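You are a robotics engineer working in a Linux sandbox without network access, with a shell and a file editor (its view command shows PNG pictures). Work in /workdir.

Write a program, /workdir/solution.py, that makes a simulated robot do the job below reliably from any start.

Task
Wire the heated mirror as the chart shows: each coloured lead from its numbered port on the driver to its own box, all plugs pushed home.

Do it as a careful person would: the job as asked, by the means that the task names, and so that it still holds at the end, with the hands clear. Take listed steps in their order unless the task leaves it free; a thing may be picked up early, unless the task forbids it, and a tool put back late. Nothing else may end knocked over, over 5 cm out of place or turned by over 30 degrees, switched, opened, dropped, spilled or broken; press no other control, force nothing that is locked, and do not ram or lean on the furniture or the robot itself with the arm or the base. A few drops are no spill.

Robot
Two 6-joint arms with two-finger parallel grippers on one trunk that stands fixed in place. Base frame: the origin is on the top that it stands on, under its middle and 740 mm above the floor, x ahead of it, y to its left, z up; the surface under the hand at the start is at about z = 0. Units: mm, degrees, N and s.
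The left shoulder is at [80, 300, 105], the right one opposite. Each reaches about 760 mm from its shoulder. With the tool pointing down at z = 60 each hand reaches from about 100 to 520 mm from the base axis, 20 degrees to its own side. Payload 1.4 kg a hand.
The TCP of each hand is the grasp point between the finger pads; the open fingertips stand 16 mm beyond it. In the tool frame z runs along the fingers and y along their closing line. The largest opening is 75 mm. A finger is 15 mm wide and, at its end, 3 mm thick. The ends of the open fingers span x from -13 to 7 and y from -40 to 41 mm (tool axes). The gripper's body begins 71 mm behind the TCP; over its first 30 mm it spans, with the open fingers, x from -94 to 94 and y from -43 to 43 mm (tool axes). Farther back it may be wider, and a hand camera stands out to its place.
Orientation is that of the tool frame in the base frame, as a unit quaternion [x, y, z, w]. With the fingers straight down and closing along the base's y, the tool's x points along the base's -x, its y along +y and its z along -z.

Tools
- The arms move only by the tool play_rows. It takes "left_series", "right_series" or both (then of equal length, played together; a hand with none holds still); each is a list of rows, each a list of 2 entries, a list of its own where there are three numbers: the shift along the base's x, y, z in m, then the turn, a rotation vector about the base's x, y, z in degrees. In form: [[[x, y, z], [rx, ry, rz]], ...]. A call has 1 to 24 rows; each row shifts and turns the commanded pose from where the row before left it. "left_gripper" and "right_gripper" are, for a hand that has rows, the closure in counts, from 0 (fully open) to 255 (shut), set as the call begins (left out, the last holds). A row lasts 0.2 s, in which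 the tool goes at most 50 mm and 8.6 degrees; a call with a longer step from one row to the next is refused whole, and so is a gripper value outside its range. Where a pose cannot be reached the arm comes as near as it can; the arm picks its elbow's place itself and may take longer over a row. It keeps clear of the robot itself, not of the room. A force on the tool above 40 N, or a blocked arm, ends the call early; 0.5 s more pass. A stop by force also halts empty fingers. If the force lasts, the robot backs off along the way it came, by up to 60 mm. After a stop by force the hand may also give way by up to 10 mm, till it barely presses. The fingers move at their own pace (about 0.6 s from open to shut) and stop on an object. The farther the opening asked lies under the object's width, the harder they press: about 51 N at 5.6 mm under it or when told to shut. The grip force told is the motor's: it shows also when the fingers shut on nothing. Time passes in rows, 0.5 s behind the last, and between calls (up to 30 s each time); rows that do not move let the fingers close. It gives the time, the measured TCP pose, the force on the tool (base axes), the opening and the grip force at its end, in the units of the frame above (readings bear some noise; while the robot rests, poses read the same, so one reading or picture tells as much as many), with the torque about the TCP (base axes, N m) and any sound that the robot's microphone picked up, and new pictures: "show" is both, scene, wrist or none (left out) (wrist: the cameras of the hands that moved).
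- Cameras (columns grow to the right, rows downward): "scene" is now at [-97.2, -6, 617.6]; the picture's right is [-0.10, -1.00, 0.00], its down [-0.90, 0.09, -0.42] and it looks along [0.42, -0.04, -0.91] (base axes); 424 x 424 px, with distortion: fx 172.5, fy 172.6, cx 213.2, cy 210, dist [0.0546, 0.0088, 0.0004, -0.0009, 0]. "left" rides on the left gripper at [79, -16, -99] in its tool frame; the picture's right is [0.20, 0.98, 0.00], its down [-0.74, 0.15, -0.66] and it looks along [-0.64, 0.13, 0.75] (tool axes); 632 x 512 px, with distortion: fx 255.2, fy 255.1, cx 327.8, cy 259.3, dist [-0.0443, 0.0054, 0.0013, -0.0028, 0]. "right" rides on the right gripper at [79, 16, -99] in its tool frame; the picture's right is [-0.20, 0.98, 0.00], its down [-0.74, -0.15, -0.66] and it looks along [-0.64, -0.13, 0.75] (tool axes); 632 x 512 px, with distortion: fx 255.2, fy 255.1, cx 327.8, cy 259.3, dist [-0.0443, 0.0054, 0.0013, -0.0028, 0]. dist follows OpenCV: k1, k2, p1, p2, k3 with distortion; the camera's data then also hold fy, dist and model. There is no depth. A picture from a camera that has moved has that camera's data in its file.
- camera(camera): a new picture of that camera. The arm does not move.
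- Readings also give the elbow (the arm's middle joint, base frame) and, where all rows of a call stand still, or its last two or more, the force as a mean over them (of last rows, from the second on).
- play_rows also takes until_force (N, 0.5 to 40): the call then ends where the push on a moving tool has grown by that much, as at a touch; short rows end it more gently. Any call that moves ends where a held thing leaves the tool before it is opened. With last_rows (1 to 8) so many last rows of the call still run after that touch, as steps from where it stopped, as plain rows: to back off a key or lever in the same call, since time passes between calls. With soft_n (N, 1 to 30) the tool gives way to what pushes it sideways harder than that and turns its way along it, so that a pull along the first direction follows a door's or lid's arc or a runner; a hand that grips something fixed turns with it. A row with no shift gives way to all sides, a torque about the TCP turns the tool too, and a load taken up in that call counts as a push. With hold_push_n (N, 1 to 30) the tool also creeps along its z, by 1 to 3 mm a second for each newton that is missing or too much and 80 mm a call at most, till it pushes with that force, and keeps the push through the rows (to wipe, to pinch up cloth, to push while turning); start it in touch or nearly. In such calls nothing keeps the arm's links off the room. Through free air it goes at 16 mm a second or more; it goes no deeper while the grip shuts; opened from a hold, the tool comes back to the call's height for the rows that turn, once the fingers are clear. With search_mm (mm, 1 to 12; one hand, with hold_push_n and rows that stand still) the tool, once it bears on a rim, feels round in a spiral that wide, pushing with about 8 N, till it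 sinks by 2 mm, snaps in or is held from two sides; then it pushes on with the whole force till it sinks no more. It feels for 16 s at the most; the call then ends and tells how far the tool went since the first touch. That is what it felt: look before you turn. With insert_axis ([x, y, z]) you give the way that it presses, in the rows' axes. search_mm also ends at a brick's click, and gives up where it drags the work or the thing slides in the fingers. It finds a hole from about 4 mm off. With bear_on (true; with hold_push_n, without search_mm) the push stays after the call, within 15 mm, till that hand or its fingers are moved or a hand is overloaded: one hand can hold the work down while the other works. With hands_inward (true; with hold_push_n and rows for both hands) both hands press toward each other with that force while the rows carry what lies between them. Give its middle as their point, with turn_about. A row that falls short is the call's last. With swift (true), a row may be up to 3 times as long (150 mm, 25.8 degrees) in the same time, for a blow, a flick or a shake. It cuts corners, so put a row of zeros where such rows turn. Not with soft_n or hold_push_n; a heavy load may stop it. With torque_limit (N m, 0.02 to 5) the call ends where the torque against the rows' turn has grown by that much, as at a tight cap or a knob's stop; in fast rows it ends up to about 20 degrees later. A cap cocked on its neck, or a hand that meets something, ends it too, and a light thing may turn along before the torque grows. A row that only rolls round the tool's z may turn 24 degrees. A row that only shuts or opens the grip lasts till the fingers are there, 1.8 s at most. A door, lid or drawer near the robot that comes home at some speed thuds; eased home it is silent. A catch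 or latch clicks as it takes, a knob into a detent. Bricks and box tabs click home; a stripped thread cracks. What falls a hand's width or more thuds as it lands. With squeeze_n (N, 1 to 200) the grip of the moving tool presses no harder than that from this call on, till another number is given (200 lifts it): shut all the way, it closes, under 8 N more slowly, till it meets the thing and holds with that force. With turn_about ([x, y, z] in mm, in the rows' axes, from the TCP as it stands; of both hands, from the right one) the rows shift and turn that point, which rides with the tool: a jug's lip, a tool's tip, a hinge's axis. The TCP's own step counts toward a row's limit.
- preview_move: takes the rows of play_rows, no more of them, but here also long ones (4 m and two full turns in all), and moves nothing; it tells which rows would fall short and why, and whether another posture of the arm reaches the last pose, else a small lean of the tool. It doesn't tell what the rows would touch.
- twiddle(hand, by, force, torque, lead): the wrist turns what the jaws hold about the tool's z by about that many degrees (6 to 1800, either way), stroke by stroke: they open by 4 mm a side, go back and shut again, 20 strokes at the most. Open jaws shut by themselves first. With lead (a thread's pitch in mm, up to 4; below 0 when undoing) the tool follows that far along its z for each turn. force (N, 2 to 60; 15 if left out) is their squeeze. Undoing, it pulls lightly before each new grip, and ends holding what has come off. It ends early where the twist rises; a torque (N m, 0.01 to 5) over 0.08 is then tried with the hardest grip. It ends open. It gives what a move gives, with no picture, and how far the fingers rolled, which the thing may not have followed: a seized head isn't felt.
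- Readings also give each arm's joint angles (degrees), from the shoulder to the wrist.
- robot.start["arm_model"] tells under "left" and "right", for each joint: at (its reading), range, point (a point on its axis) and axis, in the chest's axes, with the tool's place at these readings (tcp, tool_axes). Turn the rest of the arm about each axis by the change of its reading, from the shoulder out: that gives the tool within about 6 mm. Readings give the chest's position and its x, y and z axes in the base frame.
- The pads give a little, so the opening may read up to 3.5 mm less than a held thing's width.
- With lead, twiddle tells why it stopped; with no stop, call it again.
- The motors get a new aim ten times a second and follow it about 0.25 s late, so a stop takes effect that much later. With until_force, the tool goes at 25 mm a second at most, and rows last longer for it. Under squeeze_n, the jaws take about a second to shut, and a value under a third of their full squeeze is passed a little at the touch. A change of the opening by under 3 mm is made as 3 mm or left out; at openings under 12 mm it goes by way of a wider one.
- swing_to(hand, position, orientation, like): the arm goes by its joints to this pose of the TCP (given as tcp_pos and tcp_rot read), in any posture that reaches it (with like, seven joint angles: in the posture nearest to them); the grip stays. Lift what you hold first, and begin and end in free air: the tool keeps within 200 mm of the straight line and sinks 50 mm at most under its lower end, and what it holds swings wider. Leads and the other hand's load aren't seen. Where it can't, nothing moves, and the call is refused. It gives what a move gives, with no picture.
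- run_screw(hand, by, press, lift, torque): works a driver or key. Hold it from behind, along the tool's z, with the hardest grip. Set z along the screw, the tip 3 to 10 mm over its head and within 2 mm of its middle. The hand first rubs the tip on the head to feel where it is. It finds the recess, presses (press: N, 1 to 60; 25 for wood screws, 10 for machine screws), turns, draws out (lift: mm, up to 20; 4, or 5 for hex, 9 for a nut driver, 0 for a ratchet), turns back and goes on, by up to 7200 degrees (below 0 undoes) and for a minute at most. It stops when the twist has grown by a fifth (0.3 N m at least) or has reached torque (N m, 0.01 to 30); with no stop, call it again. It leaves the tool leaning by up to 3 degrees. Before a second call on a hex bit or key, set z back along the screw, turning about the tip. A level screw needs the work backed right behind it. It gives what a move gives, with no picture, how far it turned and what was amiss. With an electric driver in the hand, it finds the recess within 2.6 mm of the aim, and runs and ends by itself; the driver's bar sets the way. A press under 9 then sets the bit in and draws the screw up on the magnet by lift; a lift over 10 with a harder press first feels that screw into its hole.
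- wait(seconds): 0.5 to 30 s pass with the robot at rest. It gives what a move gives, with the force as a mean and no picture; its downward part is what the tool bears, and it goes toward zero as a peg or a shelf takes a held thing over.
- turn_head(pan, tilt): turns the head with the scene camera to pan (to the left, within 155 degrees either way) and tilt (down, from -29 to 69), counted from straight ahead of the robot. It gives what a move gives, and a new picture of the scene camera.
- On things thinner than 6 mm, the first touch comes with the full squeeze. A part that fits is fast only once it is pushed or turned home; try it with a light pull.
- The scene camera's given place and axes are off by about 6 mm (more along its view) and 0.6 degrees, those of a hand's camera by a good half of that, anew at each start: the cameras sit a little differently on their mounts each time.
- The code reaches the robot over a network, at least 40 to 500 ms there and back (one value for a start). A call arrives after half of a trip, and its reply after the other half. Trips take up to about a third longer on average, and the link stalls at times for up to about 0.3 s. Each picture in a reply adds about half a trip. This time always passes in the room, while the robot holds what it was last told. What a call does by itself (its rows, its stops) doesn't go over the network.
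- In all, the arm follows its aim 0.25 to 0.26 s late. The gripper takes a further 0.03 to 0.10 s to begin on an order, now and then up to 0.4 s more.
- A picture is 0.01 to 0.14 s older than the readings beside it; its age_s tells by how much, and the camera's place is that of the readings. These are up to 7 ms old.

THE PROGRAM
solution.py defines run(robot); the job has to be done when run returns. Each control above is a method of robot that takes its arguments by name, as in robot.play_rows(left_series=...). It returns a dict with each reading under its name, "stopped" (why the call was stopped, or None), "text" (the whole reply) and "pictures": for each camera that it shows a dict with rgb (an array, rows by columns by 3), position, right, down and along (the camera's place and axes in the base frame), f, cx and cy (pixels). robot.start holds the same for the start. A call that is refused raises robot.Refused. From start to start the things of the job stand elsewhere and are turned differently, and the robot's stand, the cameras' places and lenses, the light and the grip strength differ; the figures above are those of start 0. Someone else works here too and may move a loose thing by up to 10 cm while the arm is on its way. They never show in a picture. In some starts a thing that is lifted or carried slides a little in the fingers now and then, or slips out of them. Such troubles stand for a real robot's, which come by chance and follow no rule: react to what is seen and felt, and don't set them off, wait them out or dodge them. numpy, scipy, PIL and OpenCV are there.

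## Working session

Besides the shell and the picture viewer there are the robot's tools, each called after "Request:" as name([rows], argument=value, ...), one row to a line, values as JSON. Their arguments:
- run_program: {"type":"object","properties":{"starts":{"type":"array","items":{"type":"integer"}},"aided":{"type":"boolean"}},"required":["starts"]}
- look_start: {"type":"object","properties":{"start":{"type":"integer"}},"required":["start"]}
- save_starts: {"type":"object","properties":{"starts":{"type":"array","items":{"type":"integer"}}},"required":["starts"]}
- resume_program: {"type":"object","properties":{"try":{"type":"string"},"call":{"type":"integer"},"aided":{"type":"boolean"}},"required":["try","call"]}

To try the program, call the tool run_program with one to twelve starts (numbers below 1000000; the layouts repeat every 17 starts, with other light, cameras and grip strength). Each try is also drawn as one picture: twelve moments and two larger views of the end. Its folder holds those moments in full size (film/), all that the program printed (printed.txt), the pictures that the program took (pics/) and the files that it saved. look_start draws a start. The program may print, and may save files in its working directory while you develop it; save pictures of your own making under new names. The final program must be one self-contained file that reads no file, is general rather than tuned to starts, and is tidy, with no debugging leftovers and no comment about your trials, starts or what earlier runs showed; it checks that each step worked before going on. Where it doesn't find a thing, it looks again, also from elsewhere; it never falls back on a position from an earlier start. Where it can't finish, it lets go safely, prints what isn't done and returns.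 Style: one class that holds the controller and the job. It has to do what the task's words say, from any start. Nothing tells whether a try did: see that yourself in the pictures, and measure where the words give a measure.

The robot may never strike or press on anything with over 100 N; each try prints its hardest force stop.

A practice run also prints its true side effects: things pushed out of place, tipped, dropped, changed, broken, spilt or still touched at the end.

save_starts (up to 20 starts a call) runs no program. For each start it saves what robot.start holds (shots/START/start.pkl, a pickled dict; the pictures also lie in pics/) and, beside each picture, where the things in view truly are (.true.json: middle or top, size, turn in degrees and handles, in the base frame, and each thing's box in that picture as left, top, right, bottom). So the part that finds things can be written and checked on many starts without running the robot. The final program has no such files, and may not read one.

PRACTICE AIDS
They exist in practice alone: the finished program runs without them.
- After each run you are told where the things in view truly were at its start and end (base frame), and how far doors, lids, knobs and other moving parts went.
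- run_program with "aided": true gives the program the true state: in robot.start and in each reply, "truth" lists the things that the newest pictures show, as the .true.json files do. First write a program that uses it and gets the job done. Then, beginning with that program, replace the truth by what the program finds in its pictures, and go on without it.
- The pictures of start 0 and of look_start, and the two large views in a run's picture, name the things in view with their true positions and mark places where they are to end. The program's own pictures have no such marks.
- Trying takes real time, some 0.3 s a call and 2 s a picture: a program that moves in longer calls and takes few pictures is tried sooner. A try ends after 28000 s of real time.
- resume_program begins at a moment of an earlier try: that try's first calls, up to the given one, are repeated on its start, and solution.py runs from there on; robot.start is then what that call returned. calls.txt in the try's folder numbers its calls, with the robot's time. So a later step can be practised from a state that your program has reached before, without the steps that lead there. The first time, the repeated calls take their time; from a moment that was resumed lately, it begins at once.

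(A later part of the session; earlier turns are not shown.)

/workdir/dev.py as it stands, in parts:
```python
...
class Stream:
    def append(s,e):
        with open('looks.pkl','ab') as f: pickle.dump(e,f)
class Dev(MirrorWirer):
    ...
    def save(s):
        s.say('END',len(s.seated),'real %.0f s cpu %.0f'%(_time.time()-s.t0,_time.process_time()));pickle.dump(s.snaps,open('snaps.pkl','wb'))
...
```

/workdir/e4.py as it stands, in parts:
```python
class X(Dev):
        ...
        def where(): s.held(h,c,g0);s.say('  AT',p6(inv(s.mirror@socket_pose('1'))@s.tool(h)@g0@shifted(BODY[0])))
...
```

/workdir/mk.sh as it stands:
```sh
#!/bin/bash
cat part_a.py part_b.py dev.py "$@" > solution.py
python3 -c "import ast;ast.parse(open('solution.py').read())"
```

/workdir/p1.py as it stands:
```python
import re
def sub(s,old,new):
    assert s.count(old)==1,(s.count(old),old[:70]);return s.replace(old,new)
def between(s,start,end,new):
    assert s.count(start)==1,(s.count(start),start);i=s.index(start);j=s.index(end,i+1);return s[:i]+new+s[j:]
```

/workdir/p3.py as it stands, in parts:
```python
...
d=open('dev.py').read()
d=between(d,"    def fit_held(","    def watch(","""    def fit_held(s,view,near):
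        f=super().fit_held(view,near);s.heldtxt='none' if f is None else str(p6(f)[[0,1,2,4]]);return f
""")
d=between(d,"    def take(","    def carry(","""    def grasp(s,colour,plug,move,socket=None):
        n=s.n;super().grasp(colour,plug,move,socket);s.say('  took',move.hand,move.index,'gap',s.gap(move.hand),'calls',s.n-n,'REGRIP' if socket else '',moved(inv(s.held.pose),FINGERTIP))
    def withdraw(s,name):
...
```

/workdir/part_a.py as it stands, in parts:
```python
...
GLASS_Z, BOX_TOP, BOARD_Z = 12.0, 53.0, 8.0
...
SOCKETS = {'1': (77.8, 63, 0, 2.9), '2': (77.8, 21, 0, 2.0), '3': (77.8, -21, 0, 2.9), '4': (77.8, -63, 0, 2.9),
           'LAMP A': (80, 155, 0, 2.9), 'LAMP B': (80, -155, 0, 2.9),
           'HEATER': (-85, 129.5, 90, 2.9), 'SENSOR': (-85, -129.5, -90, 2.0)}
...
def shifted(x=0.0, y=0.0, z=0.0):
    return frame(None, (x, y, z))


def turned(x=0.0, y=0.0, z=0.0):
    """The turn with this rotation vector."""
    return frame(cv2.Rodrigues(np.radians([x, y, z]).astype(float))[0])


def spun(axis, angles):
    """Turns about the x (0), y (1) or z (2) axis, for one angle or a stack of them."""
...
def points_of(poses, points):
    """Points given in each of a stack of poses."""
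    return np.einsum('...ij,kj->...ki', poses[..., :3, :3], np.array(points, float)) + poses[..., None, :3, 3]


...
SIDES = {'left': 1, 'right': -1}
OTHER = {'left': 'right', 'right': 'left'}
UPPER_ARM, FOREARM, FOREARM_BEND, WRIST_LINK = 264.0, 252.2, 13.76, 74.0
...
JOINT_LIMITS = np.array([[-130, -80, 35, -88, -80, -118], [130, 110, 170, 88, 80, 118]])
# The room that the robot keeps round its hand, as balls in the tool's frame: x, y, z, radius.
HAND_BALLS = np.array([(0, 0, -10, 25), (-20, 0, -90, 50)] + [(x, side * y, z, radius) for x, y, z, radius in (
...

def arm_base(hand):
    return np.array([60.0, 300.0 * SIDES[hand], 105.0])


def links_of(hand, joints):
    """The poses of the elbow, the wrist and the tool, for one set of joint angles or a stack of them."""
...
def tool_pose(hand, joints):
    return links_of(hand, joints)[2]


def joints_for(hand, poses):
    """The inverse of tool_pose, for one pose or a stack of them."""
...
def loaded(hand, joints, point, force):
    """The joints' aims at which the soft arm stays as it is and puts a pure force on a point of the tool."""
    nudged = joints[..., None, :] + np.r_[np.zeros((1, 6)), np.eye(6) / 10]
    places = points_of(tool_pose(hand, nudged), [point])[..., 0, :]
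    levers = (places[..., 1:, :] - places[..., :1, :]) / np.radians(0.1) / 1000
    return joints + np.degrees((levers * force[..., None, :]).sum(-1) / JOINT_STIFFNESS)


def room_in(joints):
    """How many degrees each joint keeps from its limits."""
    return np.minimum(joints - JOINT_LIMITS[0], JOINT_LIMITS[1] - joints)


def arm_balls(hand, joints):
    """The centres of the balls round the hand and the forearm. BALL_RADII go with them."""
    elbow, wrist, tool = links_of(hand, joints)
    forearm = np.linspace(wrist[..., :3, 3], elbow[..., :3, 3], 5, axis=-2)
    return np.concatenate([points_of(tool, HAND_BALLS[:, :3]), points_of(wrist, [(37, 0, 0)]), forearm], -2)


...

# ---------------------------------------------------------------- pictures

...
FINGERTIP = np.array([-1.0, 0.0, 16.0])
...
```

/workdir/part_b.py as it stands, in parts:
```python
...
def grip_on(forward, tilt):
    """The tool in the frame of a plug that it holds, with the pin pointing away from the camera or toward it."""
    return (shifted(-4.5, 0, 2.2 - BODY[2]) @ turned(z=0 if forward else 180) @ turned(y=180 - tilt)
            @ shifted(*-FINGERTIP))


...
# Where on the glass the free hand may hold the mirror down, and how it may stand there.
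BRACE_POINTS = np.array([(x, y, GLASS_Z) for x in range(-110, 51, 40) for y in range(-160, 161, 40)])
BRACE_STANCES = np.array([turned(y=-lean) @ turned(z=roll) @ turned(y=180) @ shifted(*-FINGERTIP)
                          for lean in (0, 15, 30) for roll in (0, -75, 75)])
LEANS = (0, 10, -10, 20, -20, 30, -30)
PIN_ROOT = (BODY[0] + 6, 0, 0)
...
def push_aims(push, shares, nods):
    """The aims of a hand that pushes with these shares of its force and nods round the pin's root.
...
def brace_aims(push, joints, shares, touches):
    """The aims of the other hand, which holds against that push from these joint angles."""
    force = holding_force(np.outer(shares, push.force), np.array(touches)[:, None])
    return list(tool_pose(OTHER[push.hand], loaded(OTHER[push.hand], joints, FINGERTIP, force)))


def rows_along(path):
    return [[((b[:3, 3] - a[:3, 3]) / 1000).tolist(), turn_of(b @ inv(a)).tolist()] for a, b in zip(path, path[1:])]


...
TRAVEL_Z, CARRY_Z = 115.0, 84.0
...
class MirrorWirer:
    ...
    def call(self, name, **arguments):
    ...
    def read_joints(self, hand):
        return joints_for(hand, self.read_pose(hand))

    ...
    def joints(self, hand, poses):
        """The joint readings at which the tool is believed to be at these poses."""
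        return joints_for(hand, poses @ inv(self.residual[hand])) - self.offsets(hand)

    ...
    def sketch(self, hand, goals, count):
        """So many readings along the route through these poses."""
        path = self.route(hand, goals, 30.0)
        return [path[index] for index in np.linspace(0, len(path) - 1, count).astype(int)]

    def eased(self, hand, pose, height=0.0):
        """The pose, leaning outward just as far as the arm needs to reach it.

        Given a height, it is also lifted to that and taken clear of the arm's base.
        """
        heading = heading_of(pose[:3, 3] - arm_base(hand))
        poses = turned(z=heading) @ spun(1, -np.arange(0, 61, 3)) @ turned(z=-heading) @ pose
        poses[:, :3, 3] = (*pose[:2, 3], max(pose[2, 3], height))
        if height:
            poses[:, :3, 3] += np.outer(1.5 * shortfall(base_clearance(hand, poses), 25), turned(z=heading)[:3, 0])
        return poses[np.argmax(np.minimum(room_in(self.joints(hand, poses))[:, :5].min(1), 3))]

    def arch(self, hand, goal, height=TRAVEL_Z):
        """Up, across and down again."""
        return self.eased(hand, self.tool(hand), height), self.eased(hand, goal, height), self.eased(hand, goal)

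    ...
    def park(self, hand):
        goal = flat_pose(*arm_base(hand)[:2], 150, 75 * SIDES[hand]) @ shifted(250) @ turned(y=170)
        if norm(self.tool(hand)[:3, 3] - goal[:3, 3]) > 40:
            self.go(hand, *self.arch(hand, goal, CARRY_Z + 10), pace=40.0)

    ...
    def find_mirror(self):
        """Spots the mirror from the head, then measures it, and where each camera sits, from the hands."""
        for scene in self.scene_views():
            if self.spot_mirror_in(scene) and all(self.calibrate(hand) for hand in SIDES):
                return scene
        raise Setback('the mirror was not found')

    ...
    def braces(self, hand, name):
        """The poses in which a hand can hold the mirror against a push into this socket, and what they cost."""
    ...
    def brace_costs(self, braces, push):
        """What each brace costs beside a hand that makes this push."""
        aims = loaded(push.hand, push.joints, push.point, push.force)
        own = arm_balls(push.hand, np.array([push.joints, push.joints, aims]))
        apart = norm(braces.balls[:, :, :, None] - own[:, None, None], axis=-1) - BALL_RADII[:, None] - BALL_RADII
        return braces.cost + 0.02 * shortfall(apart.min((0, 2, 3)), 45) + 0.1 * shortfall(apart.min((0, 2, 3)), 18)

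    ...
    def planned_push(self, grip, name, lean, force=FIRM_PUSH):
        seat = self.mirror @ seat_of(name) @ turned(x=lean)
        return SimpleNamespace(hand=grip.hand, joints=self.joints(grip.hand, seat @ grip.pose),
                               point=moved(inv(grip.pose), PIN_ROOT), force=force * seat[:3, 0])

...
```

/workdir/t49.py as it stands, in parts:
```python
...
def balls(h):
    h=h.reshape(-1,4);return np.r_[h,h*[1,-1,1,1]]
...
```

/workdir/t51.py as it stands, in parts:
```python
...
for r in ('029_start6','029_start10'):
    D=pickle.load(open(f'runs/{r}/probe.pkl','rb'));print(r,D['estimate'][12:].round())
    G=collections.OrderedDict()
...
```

```bash
cd /workdir && cat > p4.py <<'EOF'
from p1 import *
a=open('part_a.py').read();b=open('part_b.py').read()
a=between(a,"# The room that the robot keeps round its hand","def arm_base(hand):",'''# The room that the robot keeps round its right hand, as balls in the tool's frame: x, y, z, radius.
HAND_BALLS = np.array([(0, 0, -10, 25), (-20, 0, -90, 50), (90, 33, -91, 14), (80, -15, -85, 14)] + [
    (x, side * y, z, radius) for side in (1, -1) for x, y, z, radius in (
        (8, 42, 34, 12), (-50, 67, -54, 12), (-110, 46, -90, 15), (9, 56, -76, 14), (-84, 77, -156, 18))], float)
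BALL_RADII = np.r_[HAND_BALLS[:, 3], 37, 40, 30, 30, 35, 80, 40, 40]
# The arms' bases and their plates, the head's mast and its foot, as upright slabs at both sides:
# x, y, half width along y, top, rounding.
ROBOT_PARTS = np.array([(60, 300, 0, 102, 56), (60, 300, 92, 29, 20), (7, 0, 0, 700, 4), (7, 0, 20, 34, 30)], float)


''')
a=between(a,"def arm_balls(hand, joints):","# ---------------------------------------------------------------- pictures",'''def hand_balls(hand, tools):
    return points_of(tools, HAND_BALLS[:, :3] * (1, -SIDES[hand], 1))


def arm_balls(hand, joints):
    """The centres of the balls round the hand and the arm. BALL_RADII go with them."""
    elbow, wrist, tool = links_of(hand, joints)
    forearm = np.linspace(wrist[..., :3, 3], elbow[..., :3, 3], 5, axis=-2)
    return np.concatenate([hand_balls(hand, tool), points_of(wrist, [(37, 0, 0)]), forearm,
                           points_of(elbow, [(0, 0, -100), (0, 0, -180)])], -2)


def body_clearance(hand, tools):
    """How far the hand keeps from the robot's fixed parts at these poses."""
    x, y, z = np.moveaxis(hand_balls(hand, tools), -1, 0)[..., None]
    middle_x, middle_y, half, top, rounding = ROBOT_PARTS.T
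    outside = np.maximum([np.abs(x - middle_x), np.abs(np.abs(y) - middle_y) - half, z - top], 0)
    return (norm(outside, axis=0) - rounding - HAND_BALLS[:, 3:]).min((-2, -1))


''')
b=b.replace('base_clearance','body_clearance')
b=between(b,"BRACE_POINTS =","LEANS =",'''BRACE_POINTS = np.array([(x, y, GLASS_Z) for x in range(-110, 51, 40) for y in range(-160, 161, 40)])
BRACE_STANCES = np.array([turned(y=-lean) @ turned(z=roll) @ turned(y=180) @ shifted(*-FINGERTIP)
                          for lean in (-12, 0, 15, 30) for roll in (0, -45, 45, -90, 90)])
''')
open('part_a.py','w').write(a);open('part_b.py','w').write(b)
EOF
python3 p4.py && cat > e11.py <<'EOF'

def run(robot):
    s=Dev(robot);s.quiet=True;s.find_mirror();s.park('left');s.park('right');out=[];rng=np.random.default_rng(0)
    for name,hand in (('SENSOR','left'),('HEATER','right'),('2','left'),('3','right')):
        other=OTHER[hand];B=s.braces(other,name)
        for tilt in (20,30):
            g=SimpleNamespace(hand=hand,forward=1,pose=grip_on(1,tilt),cost=0)
            for lean in (-45,-30,-15,0,15,30,45) if len(name)>1 else (0,):
                p=s.planned_push(g,name,lean,33)
                if room_in(p.joints).min()<2: continue
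                c=s.brace_costs(B,p);order=np.argsort(c)
                for i in list(order[:8])+list(rng.choice(order[8:120],12,replace=False)):
                    sh=np.arange(1,12)/11;bj=s.joints(other,B.poses[i])
                    reaching=list(tool_pose(hand,np.linspace(s.read_joints(hand),p.joints,5)))
                    way=s.sketch(other,(*s.arch(other,shifted(z=25)@B.poses[i],CARRY_Z+10),B.poses[i]),10)
                    P={hand:reaching+reaching[-1:]*8+push_aims(p,sh,sh*0),other:way[:1]*3+way+brace_aims(p,bj,sh,sh*0+1)}
                    o=s.call('preview_move',**{h+'_series':rows_along(x) for h,x in P.items()})
                    out.append(dict(name=name,hand=hand,tilt=tilt,lean=lean,brace=inv(s.mirror)@B.poses[i],cost=c[i],base=B.cost[i],paths={h:np.array(x) for h,x in P.items()},text=o['text']))
    pickle.dump(dict(out=out,estimate=s.estimate),open('probe.pkl','wb'))
EOF
./mk.sh e11.py
```

```text
(no output)
```

Request:
run_program(starts=[6,10])

```text
start 6: the program ran to its end; ended at 178 s after 653 calls; force stops 0; side effects: none; picture: runs/030_start6/film.png
truly, at the start (base frame, mm): yellow lead middle [338.0, -362.0, 11.0]; yellow plug middle [220.0, -329.0, 15.0], turned -96.0 degrees; yellow plug middle [216.0, -371.0, 15.0], turned -96.0 degrees; blue lead middle [324.0, 448.0, 11.0]; blue plug middle [201.0, 464.0, 15.0], turned -88.0 degrees; blue plug middle [202.0, 422.0, 15.0], turned -88.0 degrees; red lead middle [330.0, -445.0, 11.0]; red plug middle [211.0, -413.0, 15.0], turned -96.0 degrees; red plug middle [207.0, -454.0, 15.0], turned -96.0 degrees; green lead middle [328.0, 364.0, 11.0]; green plug middle [206.0, 380.0, 15.0], turned -88.0 degrees; green plug middle [208.0, 338.0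, 15.0], turned -88.0 degrees; cable board middle [304.0, -401.0, 4.0], turned -96.0 degrees; lead board middle [296.0, 405.0, 4.0], turned -88.0 degrees; wiring chart middle [561.0, 399.0, 133.0], turned -88.0 degrees; folded blue t-shirt middle [568.0, -397.0, 31.0], turned 1.0 degrees
truly, at the end (base frame, mm): yellow lead middle [338.0, -362.0, 11.0]; yellow plug middle [220.0, -329.0, 15.0], turned -96.0 degrees; yellow plug middle [216.0, -371.0, 15.0], turned -96.0 degrees; blue lead middle [324.0, 448.0, 11.0]; blue plug middle [201.0, 464.0, 15.0], turned -88.0 degrees; blue plug middle [202.0, 422.0, 15.0], turned -88.0 degrees; red lead middle [330.0, -445.0, 11.0]; red plug middle [211.0, -413.0, 15.0], turned -96.0 degrees; red plug middle [207.0, -454.0, 15.0], turned -96.0 degrees; green lead middle [328.0, 364.0, 11.0]; green plug middle [206.0, 380.0, 15.0], turned -88.0 degrees; green plug middle [208.0, 338.0, 15.0], turned -88.0 degrees; cable board middle [304.0, -401.0, 4.0], turned -96.0 degrees; lead board middle [296.0, 405.0, 4.0], turned -88.0 degrees

start 10: the program ran to its end; ended at 198 s after 653 calls; force stops 0; side effects: none; picture: runs/030_start10/film.png
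truly, at the start (base frame, mm): yellow lead middle [315.0, -308.0, 11.0]; yellow plug middle [192.0, -306.0, 15.0], turned -81.0 degrees; yellow plug middle [198.0, -347.0, 15.0], turned -81.0 degrees; blue lead middle [318.0, 442.0, 11.0]; blue plug middle [194.0, 447.0, 15.0], turned -83.0 degrees; blue plug middle [199.0, 405.0, 15.0], turned -83.0 degrees; red lead middle [328.0, -391.0, 11.0]; green lead middle [329.0, 359.0, 11.0]; green plug middle [207.0, 364.0, 15.0], turned -83.0 degrees; green plug middle [212.0, 322.0, 15.0], turned -83.0 degrees; lead board middle [294.0, 396.0, 4.0], turned -83.0 degrees; cable board middle [291.0, -354.0, 4.0], turned -81.0 degrees; folded blue t-shirt middle [568.0, -397.0, 31.0], turned 1.0 degrees; folded green t-shirt middle [565.0, -399.0, 10.0], turned -1.0 degrees; wiring chart middle [575.0, 400.0, 133.0], turned -91.0 degrees; heated mirror middle [233.0, -2.0, 27.0], turned -85.0 degrees
truly, at the end (base frame, mm): yellow lead middle [315.0, -308.0, 11.0]; yellow plug middle [192.0, -306.0, 15.0], turned -81.0 degrees; yellow plug middle [198.0, -347.0, 15.0], turned -81.0 degrees; blue lead middle [318.0, 442.0, 11.0]; blue plug middle [194.0, 447.0, 15.0], turned -83.0 degrees; blue plug middle [199.0, 405.0, 15.0], turned -83.0 degrees; red lead middle [328.0, -391.0, 11.0]; red plug middle [205.0, -389.0, 15.0], turned -81.0 degrees; red plug middle [211.0, -430.0, 15.0], turned -81.0 degrees; green lead middle [329.0, 359.0, 11.0]; green plug middle [207.0, 364.0, 15.0], turned -83.0 degrees; green plug middle [212.0, 322.0, 15.0], turned -83.0 degrees; lead board middle [294.0, 396.0, 4.0], turned -83.0 degrees; cable board middle [291.0, -354.0, 4.0], turned -81.0 degrees
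```

```bash
cd /workdir && cat > t52.py <<'EOF'
import pickle,collections,re
exec(open('part_a.py').read())
np.set_printoptions(precision=0,suppress=True,linewidth=200)
R=[]
for r in ('030_start6','030_start10'):
    D=pickle.load(open(f'runs/{r}/probe.pkl','rb'));print(r)
    G=collections.OrderedDict()
    for o in D['out']:
        ms=re.findall(r'(\w+) hand would fall short: [^(]*\(row (\d+): ([^;]*)',o['text'])
        m=min(ms,key=lambda m:int(m[1])) if ms else None
        o['row']=int(m[1]) if m else 99;o['why']=m[2][-4:-3].replace(' ','a') if m else '';o['who']=m[0] if m else '';R.append(o)
        G.setdefault((o['name'],o['tilt'],o['lean']),[]).append('ok' if not m else '%d%s'%(max(3*(o['row']-13),-1),o['why'].upper() if m[0]==o['hand'] else o['why']))
    for k,v in G.items(): print(k,' '.join(v[:8]),'|',sum(x=='ok' for x in v[8:]))
pickle.dump(R,open('pairs.pkl','wb'))
EOF
python3 t52.py
```

```text
030_start6
('SENSOR', 20, -45) -1a -1a -1a -1a -1a -1a -1a -1a | 0
('SENSOR', 20, -30) -1a -1a -1a -1a -1a -1a -1a -1a | 0
('SENSOR', 20, -15) -1a -1a -1a -1a -1a -1a -1a -1a | 0
('SENSOR', 20, 0) -1a 9A 0A -1a -1a -1a -1a 0A | 0
('SENSOR', 20, 15) -1a -1a 24A 24A 24A -1a 21A -1a | 0
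('SENSOR', 20, 30) ok 27A 24A 27A 0A ok 30A 24A | 3
('SENSOR', 20, 45) ok ok ok 24A 15B ok ok ok | 4
('SENSOR', 30, -45) -1a -1a -1a -1a -1a -1a -1a -1a | 0
('SENSOR', 30, -30) -1a -1a -1a -1a -1a -1a -1a -1a | 0
('SENSOR', 30, -15) 12A 6A 18A -1a -1a -1a -1a -1a | 0
('SENSOR', 30, 0) 12A ok 0A 6A 12A 30A 30A -1a | 0
('SENSOR', 30, 15) 30A 30A ok 27A 30A 18A ok ok | 0
('SENSOR', 30, 30) ok ok 30A ok ok ok 30A 30A | 2
('SENSOR', 30, 45) 9B 9B 12B 9B ok 9B 9B 9B | 1
('HEATER', 20, -45) 9A 9A 9A 9A 9A 9A 9A 9A | 0
('HEATER', 20, -30) 9a 12A 6a 0a 9A 12A 9a 3a | 0
('HEATER', 20, -15) ok 3A 6a ok -1a -1a 3a -1a | 0
('HEATER', 20, 0) -1a 6a -1a -1a 12a -1a -1a -1a | 0
('HEATER', 20, 15) -1a -1a -1a -1a -1a -1a -1a -1a | 0
('HEATER', 20, 30) -1a -1a -1a -1a -1a -1a -1a -1a | 0
('HEATER', 20, 45) -1a -1a -1a -1a -1a -1a -1a -1a | 0
('HEATER', 30, -45) 27a 24A 24A 24A 24A 27a 24a 24a | 1
('HEATER', 30, -30) 24a 27A 12A 27a 21A 6A 9A 12A | 1
('HEATER', 30, -15) 9A 15a 9A 18A 6A 15a 15a 24a | 1
('HEATER', 30, 0) 9A 15A -1a 9A -1a 6a 12a 18A | 0
('HEATER', 30, 15) -1a -1a -1a -1a -1a -1a -1a -1a | 0
('HEATER', 30, 30) -1a -1a -1a -1a -1a -1a -1a -1a | 0
('HEATER', 30, 45) -1a -1a -1a -1a 0b -1a -1a -1a | 0
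('2', 20, 0) -1a -1a ok ok -1a -1a -1a -1a | 0
('2', 30, 0) -1a ok -1a -1a ok -1a -1a -1a | 0
('3', 20, 0) ok ok ok ok ok ok ok ok | 2
('3', 30, 0) ok ok ok ok ok ok 3a ok | 0
030_start10
('SENSOR', 20, -45) -1a -1a -1a -1a -1a -1a -1a -1a | 0
('SENSOR', 20, -30) -1a -1a -1a -1a -1a -1a -1a -1a | 0
('SENSOR', 20, -15) -1a -1a -1a -1a -1a -1a -1a -1a | 0
('SENSOR', 20, 0) ok -1a -1a -1a -1a 6A -1a -1a | 0
('SENSOR', 20, 15) 12A 3A -1a 18A ok 3A 15A 6A | 0
('SENSOR', 20, 30) 6A 18A 18A 18A 18A 18A 18A 15A | 1
('SENSOR', 20, 45) 18A 18A 18A 18A 18A 15B 18A 12B | 0
('SENSOR', 30, -45) -1a -1a -1a -1a -1a -1a -1a -1a | 0
('SENSOR', 30, -30) -1a -1a -1a -1a -1a -1a -1a -1a | 0
('SENSOR', 30, -15) -1a 27A -1a 0A -1a -1a -1a -1a | 0
('SENSOR', 30, 0) 18A 12A 9A 21A 18A 9A 0A 24A | 0
('SENSOR', 30, 15) 12A 15A 9A ok 12A 6A 24A 21A | 0
('SENSOR', 30, 30) 9A 21A 12A 24A ok 24A 0a ok | 0
('SENSOR', 30, 45) 24A 24A 24A 24A 24A 24A 24A 24A | 0
('HEATER', 20, -45) 15B 15B 15B 15B 15B 15B 15B 15B | 0
('HEATER', 20, -30) 9A -1a -1a 21A 21A 21A 24A 21A | 0
('HEATER', 20, -15) 12a -1a 0a 0A 12A 9A -1a -1a | 0
('HEATER', 20, 0) 6a -1a 0a -1a -1a -1a -1a -1a | 0
('HEATER', 20, 15) -1a -1a -1a -1a -1a -1a -1a -1a | 0
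('HEATER', 20, 30) -1a -1a -1a -1a -1a -1a -1a -1a | 0
('HEATER', 20, 45) -1a -1a -1a -1a -1a -1a -1a -1a | 0
('HEATER', 30, -45) ok ok ok ok ok ok ok ok | 1
('HEATER', 30, -30) 27A 27A 18A 6a 24A 30a ok 27a | 1
('HEATER', 30, -15) 15A 18a 6A 12a 6A 18A 21A 15a | 2
('HEATER', 30, 0) 12a 18a -1a 9A -1a -1a -1a -1a | 0
('HEATER', 30, 15) 12a 15A -1a -1a -1a 0a -1a -1a | 0
('HEATER', 30, 30) -1a -1a -1a -1a -1a -1a 9A -1a | 0
('HEATER', 30, 45) -1a -1a -1a -1a -1a -1a -1a -1a | 0
('2', 20, 0) ok ok ok ok ok -1a ok ok | 0
('2', 30, 0) ok ok ok ok ok ok ok ok | 2
('3', 20, 0) ok ok ok ok -1a -1a -1a ok | 0
('3', 30, 0) ok ok -1a -1a ok ok -1a -1a | 1
```

```bash
cd /workdir && cat > e12.py <<'EOF'

def run(robot):
    s=Dev(robot);s.quiet=True;s.find_mirror();s.park('left');s.park('right');out=[];rng=np.random.default_rng(int(abs(s.estimate[13])))
    BB={(h,n):s.braces(OTHER[h],n) for h in SIDES for n in SOCKETS}
    for it in range(9000):
        if len(out)>=800: break
        name=rng.choice(list(SOCKETS));hand=rng.choice(list(SIDES));other=OTHER[hand];B=BB[hand,name]
        fw,tilt=[(1,20),(1,30),(1,20),(0,-20),(0,0),(0,15),(0,30)][rng.integers(7)];lean=rng.uniform(-45,45)
        g=SimpleNamespace(hand=hand,forward=fw,pose=grip_on(fw,tilt),cost=0);p=s.planned_push(g,name,lean,40)
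        aims=loaded(hand,p.joints,p.point,p.force)
        if room_in(p.joints).min()<3 or room_in(aims).min()<0 or not len(B.poses): continue
        own=arm_balls(hand,np.array([p.joints,p.joints,aims]))
        ap=(norm(B.balls[:,:,:,None]-own[:,None,None],axis=-1)-BALL_RADII[:,None]-BALL_RADII).min((2,3))
        good=np.nonzero((ap[:2].min(0)>-10)&(ap.min(0)<15))[0]
        if not len(good): continue
        i=rng.choice(good);sh=np.arange(1,12)/11;bj=s.joints(other,B.poses[i])
        reaching=list(tool_pose(hand,np.linspace(s.read_joints(hand),p.joints,4)))
        try: way=s.sketch(other,s.arch(other,shifted(z=25)@B.poses[i],CARRY_Z+10),14)[::4][:3]+list(tool_pose(other,np.linspace(s.joints(other,s.eased(other,shifted(z=75)@B.poses[i])),bj,8)))
        except Setback: continue
        P={hand:reaching+reaching[-1:]*9+push_aims(p,sh,sh*0),other:way[:1]*2+way+brace_aims(p,bj,sh,sh*0+1)}
        o=s.call('preview_move',**{h+'_series':rows_along(x) for h,x in P.items()})
        out.append(dict(name=name,hand=hand,tilt=tilt,lean=lean,paths={h:np.array(x) for h,x in P.items()},text=o['text']))
    pickle.dump(dict(out=out,estimate=s.estimate),open('probe.pkl','wb'))
EOF
./mk.sh e12.py
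```

```text
(no output)
```

Request:
run_program(starts=[0,5,9,10], aided=true)

```text
start 0: the program ran to its end; ended at 289 s after 812 calls; force stops 0; side effects: none; picture: runs/031_start0/film.png
truly, at the start (base frame, mm): yellow lead middle [384.0, -384.0, 11.0]; yellow plug middle [262.0, -372.0, 15.0], turned -86.0 degrees; yellow plug middle [265.0, -414.0, 15.0], turned -86.0 degrees; blue lead middle [352.0, 390.0, 11.0]; blue plug middle [230.0, 365.0, 15.0], turned -88.0 degrees; red lead middle [390.0, -468.0, 11.0]; red plug middle [268.0, -456.0, 15.0], turned -86.0 degrees; red plug middle [271.0, -498.0, 15.0], turned -86.0 degrees; green lead middle [355.0, 306.0, 11.0]; green plug middle [234.0, 323.0, 15.0], turned -88.0 degrees; green plug middle [235.0, 281.0, 15.0], turned -88.0 degrees; lead board middle [324.0, 347.0, 4.0], turned -88.0 degrees; cable board middle [357.0, -429.0, 4.0], turned -86.0 degrees; wiring chart middle [612.0, 290.0, 133.0], turned -92.0 degrees; heated mirror middle [288.0, -26.0, 27.0], turned -101.0 degrees; folded green t-shirt middle [615.0, -499.0, 10.0], turned -1.0 degrees
truly, at the end (base frame, mm): yellow lead middle [384.0, -384.0, 11.0]; yellow plug middle [262.0, -372.0, 15.0], turned -86.0 degrees; yellow plug middle [265.0, -414.0, 15.0], turned -86.0 degrees; blue lead middle [352.0, 390.0, 11.0]; blue plug middle [229.0, 407.0, 15.0], turned -88.0 degrees; blue plug middle [230.0, 365.0, 15.0], turned -88.0 degrees; red lead middle [390.0, -468.0, 11.0]; red plug middle [268.0, -456.0, 15.0], turned -86.0 degrees; red plug middle [271.0, -498.0, 15.0], turned -86.0 degrees; green lead middle [355.0, 306.0, 11.0]; green plug middle [234.0, 323.0, 15.0], turned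 -88.0 degrees; green plug middle [235.0, 281.0, 15.0], turned -88.0 degrees; cable board middle [357.0, -429.0, 4.0], turned -86.0 degrees; lead board middle [324.0, 347.0, 4.0], turned -88.0 degrees

start 5: the program ran to its end; ended at 194 s after 813 calls; force stops 0; side effects: none; picture: runs/031_start5/film.png
truly, at the start (base frame, mm): yellow lead middle [360.0, -579.0, 11.0]; yellow plug middle [238.0, -578.0, 15.0], turned -81.0 degrees; yellow plug middle [244.0, -619.0, 15.0], turned -81.0 degrees; blue lead middle [396.0, 195.0, 11.0]; blue plug middle [282.0, 245.0, 15.0], turned -104.0 degrees; blue plug middle [272.0, 204.0, 15.0], turned -104.0 degrees; red lead middle [374.0, -662.0, 11.0]; red plug middle [251.0, -661.0, 15.0], turned -81.0 degrees; red plug middle [258.0, -702.0, 15.0], turned -81.0 degrees; green lead middle [376.0, 113.0, 11.0]; green plug middle [264.0, 163.0, 15.0], turned -104.0 degrees; green plug middle [254.0, 122.0, 15.0], turned -104.0 degrees; heated mirror middle [300.0, -220.0, 27.0], turned -101.0 degrees; lead board middle [357.0, 161.0, 4.0], turned -104.0 degrees; small red t-shirt middle [612.0, -190.0, 22.0], its own corners (two of the hem, then the upper outer ends) [[561.0, -213.0, 3.0], [616.0, -184.0, 2.0], [644.0, -252.0, 1.0], [568.0, -75.0, 2.0]], the middle of its top edge [657.0, -155.0, 2.0], 22% lying open; wiring chart middle [630.0, 162.0, 133.0], turned -90.0 degrees
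truly, at the end (base frame, mm): yellow lead middle [360.0, -579.0, 11.0]; yellow plug middle [238.0, -578.0, 15.0], turned -81.0 degrees; yellow plug middle [244.0, -619.0, 15.0], turned -81.0 degrees; blue lead middle [396.0, 195.0, 11.0]; blue plug middle [282.0, 245.0, 15.0], turned -104.0 degrees; blue plug middle [272.0, 204.0, 15.0], turned -104.0 degrees; red lead middle [374.0, -662.0, 11.0]; red plug middle [251.0, -661.0, 15.0], turned -81.0 degrees; red plug middle [258.0, -702.0, 15.0], turned -81.0 degrees; green lead middle [376.0, 113.0, 11.0]; green plug middle [264.0, 163.0, 15.0], turned -104.0 degrees; green plug middle [254.0, 122.0, 15.0], turned -104.0 degrees; cable board middle [337.0, -626.0, 4.0], turned -81.0 degrees; heated mirror middle [300.0, -220.0, 27.0], turned -101.0 degrees

start 9: the program ran to its end; ended at 376 s after 813 calls; force stops 0; side effects: none; picture: runs/031_start9/film.png
truly, at the start (base frame, mm): yellow lead middle [372.0, -124.0, 11.0]; yellow plug middle [249.0, -123.0, 15.0], turned -80.0 degrees; yellow plug middle [256.0, -165.0, 15.0], turned -80.0 degrees; blue lead middle [346.0, 632.0, 11.0]; blue plug middle [226.0, 597.0, 15.0], turned -64.0 degrees; blue plug middle [244.0, 559.0, 15.0], turned -64.0 degrees; red lead middle [386.0, -206.0, 11.0]; red plug middle [263.0, -206.0, 15.0], turned -80.0 degrees; red plug middle [270.0, -247.0, 15.0], turned -80.0 degrees; green lead middle [383.0, 556.0, 11.0]; green plug middle [265.0, 522.0, 15.0], turned -64.0 degrees; green plug middle [283.0, 485.0, 15.0], turned -64.0 degrees; heated mirror middle [303.0, 167.0, 27.0], turned -87.0 degrees; cable board middle [349.0, -170.0, 4.0], turned -80.0 degrees; folded blue t-shirt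 middle [618.0, -247.0, 31.0], turned 1.0 degrees; folded green t-shirt middle [615.0, -249.0, 10.0], turned -1.0 degrees
truly, at the end (base frame, mm): yellow lead middle [372.0, -124.0, 11.0]; yellow plug middle [249.0, -123.0, 15.0], turned -80.0 degrees; yellow plug middle [256.0, -165.0, 15.0], turned -80.0 degrees; blue lead middle [346.0, 632.0, 11.0]; red lead middle [386.0, -206.0, 11.0]; red plug middle [263.0, -206.0, 15.0], turned -80.0 degrees; red plug middle [270.0, -247.0, 15.0], turned -80.0 degrees; green lead middle [383.0, 556.0, 11.0]; green plug middle [265.0, 522.0, 15.0], turned -64.0 degrees; green plug middle [283.0, 485.0, 15.0], turned -64.0 degrees; lead board middle [337.0, 581.0, 4.0], turned -64.0 degrees; heated mirror middle [303.0, 167.0, 27.0], turned -87.0 degrees

start 10: the program ran to its end; ended at 255 s after 813 calls; force stops 0; side effects: none; picture: runs/031_start10/film.png
truly, at the start (base frame, mm): yellow lead middle [315.0, -308.0, 11.0]; yellow plug middle [192.0, -306.0, 15.0], turned -81.0 degrees; yellow plug middle [198.0, -347.0, 15.0], turned -81.0 degrees; blue lead middle [318.0, 442.0, 11.0]; blue plug middle [194.0, 447.0, 15.0], turned -83.0 degrees; blue plug middle [199.0, 405.0, 15.0], turned -83.0 degrees; red lead middle [328.0, -391.0, 11.0]; green lead middle [329.0, 359.0, 11.0]; green plug middle [207.0, 364.0, 15.0], turned -83.0 degrees; green plug middle [212.0, 322.0, 15.0], turned -83.0 degrees; lead board middle [294.0, 396.0, 4.0], turned -83.0 degrees; cable board middle [291.0, -354.0, 4.0], turned -81.0 degrees; folded blue t-shirt middle [568.0, -397.0, 31.0], turned 1.0 degrees; folded green t-shirt middle [565.0, -399.0, 10.0], turned -1.0 degrees; wiring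 chart middle [575.0, 400.0, 133.0], turned -91.0 degrees; heated mirror middle [233.0, -2.0, 27.0], turned -85.0 degrees
truly, at the end (base frame, mm): yellow lead middle [315.0, -308.0, 11.0]; yellow plug middle [192.0, -306.0, 15.0], turned -81.0 degrees; yellow plug middle [198.0, -347.0, 15.0], turned -81.0 degrees; blue lead middle [318.0, 442.0, 11.0]; blue plug middle [194.0, 447.0, 15.0], turned -83.0 degrees; blue plug middle [199.0, 405.0, 15.0], turned -83.0 degrees; red lead middle [328.0, -391.0, 11.0]; red plug middle [205.0, -389.0, 15.0], turned -81.0 degrees; red plug middle [211.0, -430.0, 15.0], turned -81.0 degrees; green lead middle [329.0, 359.0, 11.0]; green plug middle [207.0, 364.0, 15.0], turned -83.0 degrees; green plug middle [212.0, 322.0, 15.0], turned -83.0 degrees; lead board middle [294.0, 396.0, 4.0], turned -83.0 degrees; cable board middle [291.0, -354.0, 4.0], turned -81.0 degrees
```

```bash
cd /workdir && cat > t53.py <<'EOF'
import pickle,collections,re,sys
exec(open('part_a.py').read())
np.set_printoptions(precision=1,suppress=True,linewidth=200)
Q=[];Y=[];G=[];cnt=collections.Counter();gi=0
for r in ('030_start6','030_start10','031_start0','031_start5','031_start9','031_start10'):
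    for o in pickle.load(open(f'runs/{r}/probe.pkl','rb'))['out']:
        ms=re.findall(r'(\w+) hand would fall short: [^(]*\(row (\d+): ([^;]*); short by ([\d.]+)',o['text'])
        m=min(ms,key=lambda m:int(m[1])) if ms else None
        q=np.stack([joints_for(h,o['paths'][h]) for h in SIDES],1);n=len(q);gi+=1
        row=int(m[1]) if m else n;why=m[2][-9:] if m else '';cnt[why,row>12]+=1
        for i in sorted({row-1,row-2,12,9,row-4}):
            if 3<i<row: Q.append(q[i]);Y.append(1);G.append(gi)
        if why=='other arm' and row>4:
            Q.append(q[row]);Y.append(-1);G.append(gi)
print(cnt);Q=np.array(Q);Y=np.array(Y);print(Q.shape,(Y<0).sum())
ap=(norm(arm_balls('left',Q[:,0])[:,:,None]-arm_balls('right',Q[:,1])[:,None],axis=-1)-BALL_RADII[:,None]-BALL_RADII).min((1,2))
print('hit',np.percentile(ap[Y<0],[1,5,25,50,75,95,99]),'free',np.percentile(ap[Y>0],[0,1,5,25,50]))
pickle.dump((Q,Y,np.array(G),ap),open('pairdata.pkl','wb'))
EOF
python3 t53.py
```

```text
Counter({('other arm', False): 1929, ('', True): 1445, ('other arm', True): 830, ("ot's body", True): 197, ("ot's body", False): 78, ('shoulder)', True): 1})
(17983, 2, 6) 2611
hit [-47.1 -33.  -16.6  -7.    2.4  17.9  27.5] free [-100.3  -27.9  -14.6    1.5   24.9]
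```

```bash
cd /workdir && cat > t54.py <<'EOF'
import pickle,sys
exec(open('part_a.py').read())
np.set_printoptions(precision=0,suppress=True,linewidth=200)
Q,Y,G,ap=pickle.load(open('pairdata.pkl','rb'));k=ap<45;Q,Y,G=Q[k],Y[k],G[k]
def frames(hand,joints):
    heading, shoulder, bend, pitch, swing, roll = np.moveaxis(joints, -1, 0)
    elbow,wrist,tool=links_of(hand,joints)
    return np.stack([tool,wrist@shifted(WRIST_LINK)@spun(2,swing),wrist,elbow@spun(1,bend-FOREARM_BEND),elbow],1).astype(np.float32)
F=[frames(h,Q[:,i]) for i,h in enumerate(SIDES)]
# link, x,y,z,r, mode (0 on plane y=0, 1 symmetric pair, 2 mirrored between hands)
B=[(0,0,0,-10,25,0),(0,-20,0,-90,50,0),(0,90,33,-91,14,2),(0,80,-15,-85,14,2),(0,8,42,34,12,1),(0,-50,67,-54,12,1),(0,-110,46,-90,15,1),(0,9,56,-76,14,1),(0,-84,77,-156,18,1),(0,-50,40,-10,15,1),(0,40,20,-130,15,1),(0,0,30,-30,15,1),
   (1,0,0,0,37,0),(1,30,0,-40,30,0),(2,37,0,0,37,0),(2,0,0,0,40,0),(3,0,0,190,30,0),(3,0,0,126,30,0),(3,0,0,63,35,0),(3,0,0,0,60,0),(4,0,0,-70,40,0),(4,0,0,-130,40,0),(4,0,0,-190,40,0),(4,0,0,-264,55,0)]
B=np.array(B,float)
if len(sys.argv)>2: B=np.load(sys.argv[2])
idx=np.r_[np.arange(len(B)),np.nonzero(B[:,5]==1)[0]];sg=np.r_[np.ones(len(B)),-np.ones((B[:,5]==1).sum())];link=B[idx,0].astype(int)
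S=[sg*np.where(B[idx,5]==2,-1,1)*(B[idx,5]>0),sg*(B[idx,5]>0)]
def dist(P,sel):
    C=[];Rs=[]
    for h in (0,1):
        p=P[idx,:3].copy();p[:,1]*=S[h];f=F[h][sel][:,link];Rs.append(f[...,:3,:3]);C.append(np.einsum('nkij,kj->nki',f[...,:3,:3],p.astype(np.float32))+f[...,:3,3])
    d=C[0][:,:,None]-C[1][:,None];L=norm(d,axis=-1);return d/L[...,None],L-P[idx,3][:,None]-P[idx,3],Rs
P=B[:,1:5].copy();m=np.zeros_like(P);v=m.copy();rng=np.random.default_rng(0);test=G%5==0;tr=np.nonzero(~test)[0];N=int(sys.argv[1])
for it in range(N):
    sel=rng.choice(tr,400);T=max(0.7,4*(1-it/N*1.3));s=max(2,6*(1-it/N))
    u,D,Rs=dist(P,sel);lo=D.min((1,2));W=np.exp(-(D-lo[:,None,None])/T);W/=W.sum((1,2))[:,None,None]
    y=Y[sel];z=np.clip(y*lo/s,-30,30);g=-y/(1+np.exp(z))*np.where(y<0,2.5,1)/(1+(np.minimum(z,0)/5)**2)
    W=W*g[:,None,None];grad=np.zeros_like(P)
    for h,gc,gr in ((0,np.einsum('nab,nabi->nai',W,u),W.sum(2)),(1,-np.einsum('nab,nabi->nbi',W,u),W.sum(1))):
        gl=np.einsum('nkij,nki->kj',Rs[h],gc);gl[:,1]*=S[h];np.add.at(grad[:,:3],idx,gl);np.add.at(grad[:,3],idx,-gr.sum(0))
    grad+=0.0005*(P-B[:,1:5]);m=.9*m+.1*grad;v=.99*v+.01*grad**2;P-=(0.8*(1-it/N)+.05)*m/(np.sqrt(v/(1-.99**(it+1)))+.03)
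    if it%(N//5)==0 or it==N-1:
        lo=dist(P,test)[1].min((1,2));y=Y[test];print(it,'hit',np.percentile(lo[y<0],[5,25,50,75,90,95,99]),'free',np.percentile(lo[y>0],[0,1,2,5,10,25]),'err %.3f %.3f'%((lo[y<0]>0).mean(),(lo[y>0]<0).mean()))
B[:,1:5]=P;D=dist(P,Y<0)[1];a=D.reshape(len(D),-1).argmin(1);use=np.bincount(idx[np.r_[a//len(idx),a%len(idx)]],minlength=len(B))
print(np.c_[B,use]);np.save('balls.npy',B)
EOF
time python3 t54.py 2500
```

```text
0 hit [-36. -21. -12.  -1.   9.  15.  30.] free [-49. -33. -29. -22. -17.  -9.] err 0.229 0.499
500 hit [-42. -24. -14.  -6.   0.   5.  14.] free [-48. -17. -11.  -4.   1.  10.] err 0.105 0.093
1000 hit [-41. -24. -13.  -5.   0.   4.  13.] free [-50. -17. -10.  -3.   2.  10.] err 0.105 0.075
1500 hit [-41. -24. -13.  -6.   1.   4.  11.] free [-55. -17.  -9.  -3.   2.   9.] err 0.113 0.079
2000 hit [-40. -24. -13.  -6.   1.   4.  12.] free [-55. -17.  -9.  -2.   1.   8.] err 0.115 0.078
2499 hit [-40. -23. -12.  -6.   1.   4.  13.] free [-55. -16.  -9.  -2.   2.   9.] err 0.115 0.076
[[   0.    4.    0.   -1.   -5.    0.    0.]
 [   0.  -41.    0. -131.   18.    0.    8.]
 [   0.   94.   29. -116.    7.    2.  225.]
 [   0.  130.  -69.  -88.   -6.    2.   30.]
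 [   0.   -6.   44.   12.    2.    1.   67.]
 [   0.  -72.   69.  -52.    2.    1.  186.]
 [   0.  -99.   55.  -59.    3.    1.  267.]
 [   0.  -17.   70.  -57.    1.    1.  145.]
 [   0.  -65.   52. -144.  -13.    1.    6.]
 [   0.  -29.   51.    3.   -2.    1.  125.]
 [   0.   63.   25. -109.    4.    1.  163.]
 [   0.   10.   66.  -62.    1.    1.  164.]
 [   1.    4.    0.   64.   37.    0. 1135.]
 [   1.    5.    0.    5.   39.    0.  420.]
 [   2.   42.    0.   64.   33.    0.  758.]
 [   2.    5.    0.   -4.   50.    0.  550.]
 [   3.  -40.    0.  172.   51.    0.  335.]
 [   3.  -25.    0.  126.   31.    0.  105.]
 [   3.  -62.    0.   61.   71.    0.  223.]
 [   3.    1.    0.    8.   45.    0.    7.]
 [   4.  -13.    0.  -31.   59.    0.   70.]
 [   4.   -8.    0. -128.   45.    0.   77.]
 [   4.   -8.    0. -227.   50.    0.  133.]
 [   4.  -13.    0. -272.   54.    0.   23.]]
real	1m3.509s
user	1m0.161s
sys	0m0.765s
```

```bash
cd /workdir && python3 -c "
import numpy as np
B=np.load('balls.npy');B=np.delete(B,[0,3,8,19],0);B[0,1:5]=(-20,0,-100,30);np.save('b2.npy',B)" && python3 t54.py 3000 b2.npy | tail -22 && cat > t55.py <<'EOF'
import pickle,re
exec(open('part_a.py').read())
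from scipy.optimize import least_squares
np.set_printoptions(precision=1,suppress=True,linewidth=200)
edge,free,kinds=pickle.load(open('bodyedge.pkl','rb'))
B=np.load('balls.npy');B=B[B[:,0]==0];H=np.r_[B[:,1:5],B[B[:,5]==1][:,1:5]*(1,-1,1,1)]
def parts(b):
    return np.array([(60,300,0,0,b[0],b[1]),(60,300,0,b[2],b[3],b[4]),(b[5],0,0,0,700,b[6]),(b[5],0,0,abs(b[7]),b[8],b[9])])
def clear(P,b,full=False):
    B=parts(b);Q=P[...,None,:]
    d=np.stack([np.abs(Q[...,0]-B[:,0])-B[:,2],np.abs(np.abs(Q[...,1])-B[:,1])-B[:,3],Q[...,2]-B[:,4]],-1)
    d=norm(np.maximum(d,0),axis=-1)-B[:,5]-H[:,3,None]
    return d if full else d.min((-1,-2))
E=points_of(edge,H[:,:3]);F=points_of(free,H[:,:3])
b=np.array([100,65,95,25,35,0,20,10,30,45.]);F=F[clear(F,b)<30]
for i in range(2):
    b=least_squares(lambda b:np.r_[clear(E,b),0.5*np.minimum(clear(F,b),0)],b,loss='soft_l1',f_scale=4,max_nfev=40).x
    e=clear(E,b);f=clear(F,b);print(b,np.percentile(e,[1,5,25,50,75,95,99]),(f<-3).sum(),f.min(),np.bincount(clear(E,b,True).min(1).argmin(1)))
b=np.round(b);k=clear(E,b,True).min(1).argmin(1)
for i in range(4): print(i,np.percentile(clear(E,b)[k==i],[1,5,25,50,75,95,99]))
k=clear(E,b,True).min(2).argmin(1)
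for i in np.unique(k): print(H[i],(k==i).sum(),np.percentile(clear(E,b)[k==i],[5,25,50,75,95]))
EOF
python3 t55.py
```

```text
2400 hit [-41. -23. -12.  -5.   0.   4.  10.] free [-57. -16.  -9.  -3.   2.   9.] err 0.109 0.074
2999 hit [-41. -23. -12.  -5.   1.   4.  10.] free [-54. -16.  -9.  -2.   2.   9.] err 0.124 0.073
[[   0.  -16.    0. -119.   20.    0.   72.]
 [   0.   95.   28. -115.    8.    2.  240.]
 [   0.    2.   43.    9.    4.    1.   87.]
 [   0.  -77.   69.  -53.    1.    1.  181.]
 [   0.  -99.   54.  -61.    2.    1.  236.]
 [   0.  -33.   72.  -59.   -1.    1.  111.]
 [   0.  -25.   48.   -2.    1.    1.  129.]
 [   0.   64.   24. -108.    4.    1.  141.]
 [   0.    6.   67.  -62.    2.    1.  203.]
 [   1.    2.    0.   64.   36.    0. 1150.]
 [   1.    4.    0.    5.   38.    0.  353.]
 [   2.   40.    0.   63.   33.    0.  776.]
 [   2.    6.    0.   -4.   50.    0.  554.]
 [   3.  -43.    0.  168.   52.    0.  315.]
 [   3.  -31.    0.  125.   37.    0.  126.]
 [   3.  -80.    0.   52.   88.    0.  241.]
 [   4.  -21.    0.  -21.   67.    0.   71.]
 [   4.   -6.    0. -126.   44.    0.   75.]
 [   4.   -6.    0. -230.   51.    0.  139.]
 [   4.  -10.    0. -277.   55.    0.   22.]]
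[127.6  58.6  75.1  42.1  38.4   5.5  10.2  12.7  37.6  44.3] [-18.8 -10.4  -2.5   2.2   5.9  19.1  32.7] 205 -29.983114425492023 [164  57  42  79]
[127.6  58.6  75.1  42.1  38.4   5.5  10.2  12.7  37.6  44.3] [-18.8 -10.4  -2.5   2.2   5.9  19.1  32.7] 205 -29.983114128257146 [164  57  42  79]
0 [-19.8 -13.9  -3.2   2.4   5.4  14.7  20.9]
1 [-12.3  -9.   -2.    2.1   5.8  10.6  12.5]
2 [-9.3 -7.1 -0.1  5.2 13.4 21.1 34.8]
3 [-10.5  -7.4  -2.3   1.2   4.4  22.2  44.4]
[ -16.2    0.  -119.2   19.7] 5 [ 0.1  5.7  6.  15.6 19.8]
[  95.    27.7 -115.2    7.8] 106 [-11.8  -0.1   3.    7.2  18.3]
[ 1.8 43.2  9.3  4. ] 29 [-5.7 -1.5  1.3  5.8  9.9]
[-76.8  69.1 -52.6   0.7] 21 [-9.1 -5.1 -1.3  2.1  8. ]
[-99.1  53.8 -60.6   1.8] 22 [-2.2  0.8  6.7 18.8 40.3]
[-33.3  72.5 -59.1  -0.6] 15 [-6.  -2.9  1.3  2.6  5.6]
[-24.6  47.5  -2.2   1.5] 11 [-3.  -1.   3.   5.9 11.8]
[  64.1   23.5 -108.2    3.8] 9 [-8.1 -4.3  7.5 12.4 17.5]
[  5.5  66.6 -62.1   1.7] 32 [-9.8 -3.4  1.3  4.3 14.1]
[  1.8 -43.2   9.3   4. ] 17 [-2.1 -0.   2.   3.5  7.5]
[-76.8 -69.1 -52.6   0.7] 3 [-0.2 -0.1  0.1  2.7  4.7]
[-99.1 -53.8 -60.6   1.8] 9 [ 1.3  4.4  8.7 21.1 31.1]
[-33.3 -72.5 -59.1  -0.6] 4 [-7.2 -4.9 -0.8  4.4  9.4]
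[-24.6 -47.5  -2.2   1.5] 1 [5.8 5.8 5.8 5.8 5.8]
[  64.1  -23.5 -108.2    3.8] 21 [-19.4 -17.7  -8.1   0.5   7.1]
[  5.5 -66.6 -62.1   1.7] 37 [-8.  -2.   2.2  5.   8.9]
```

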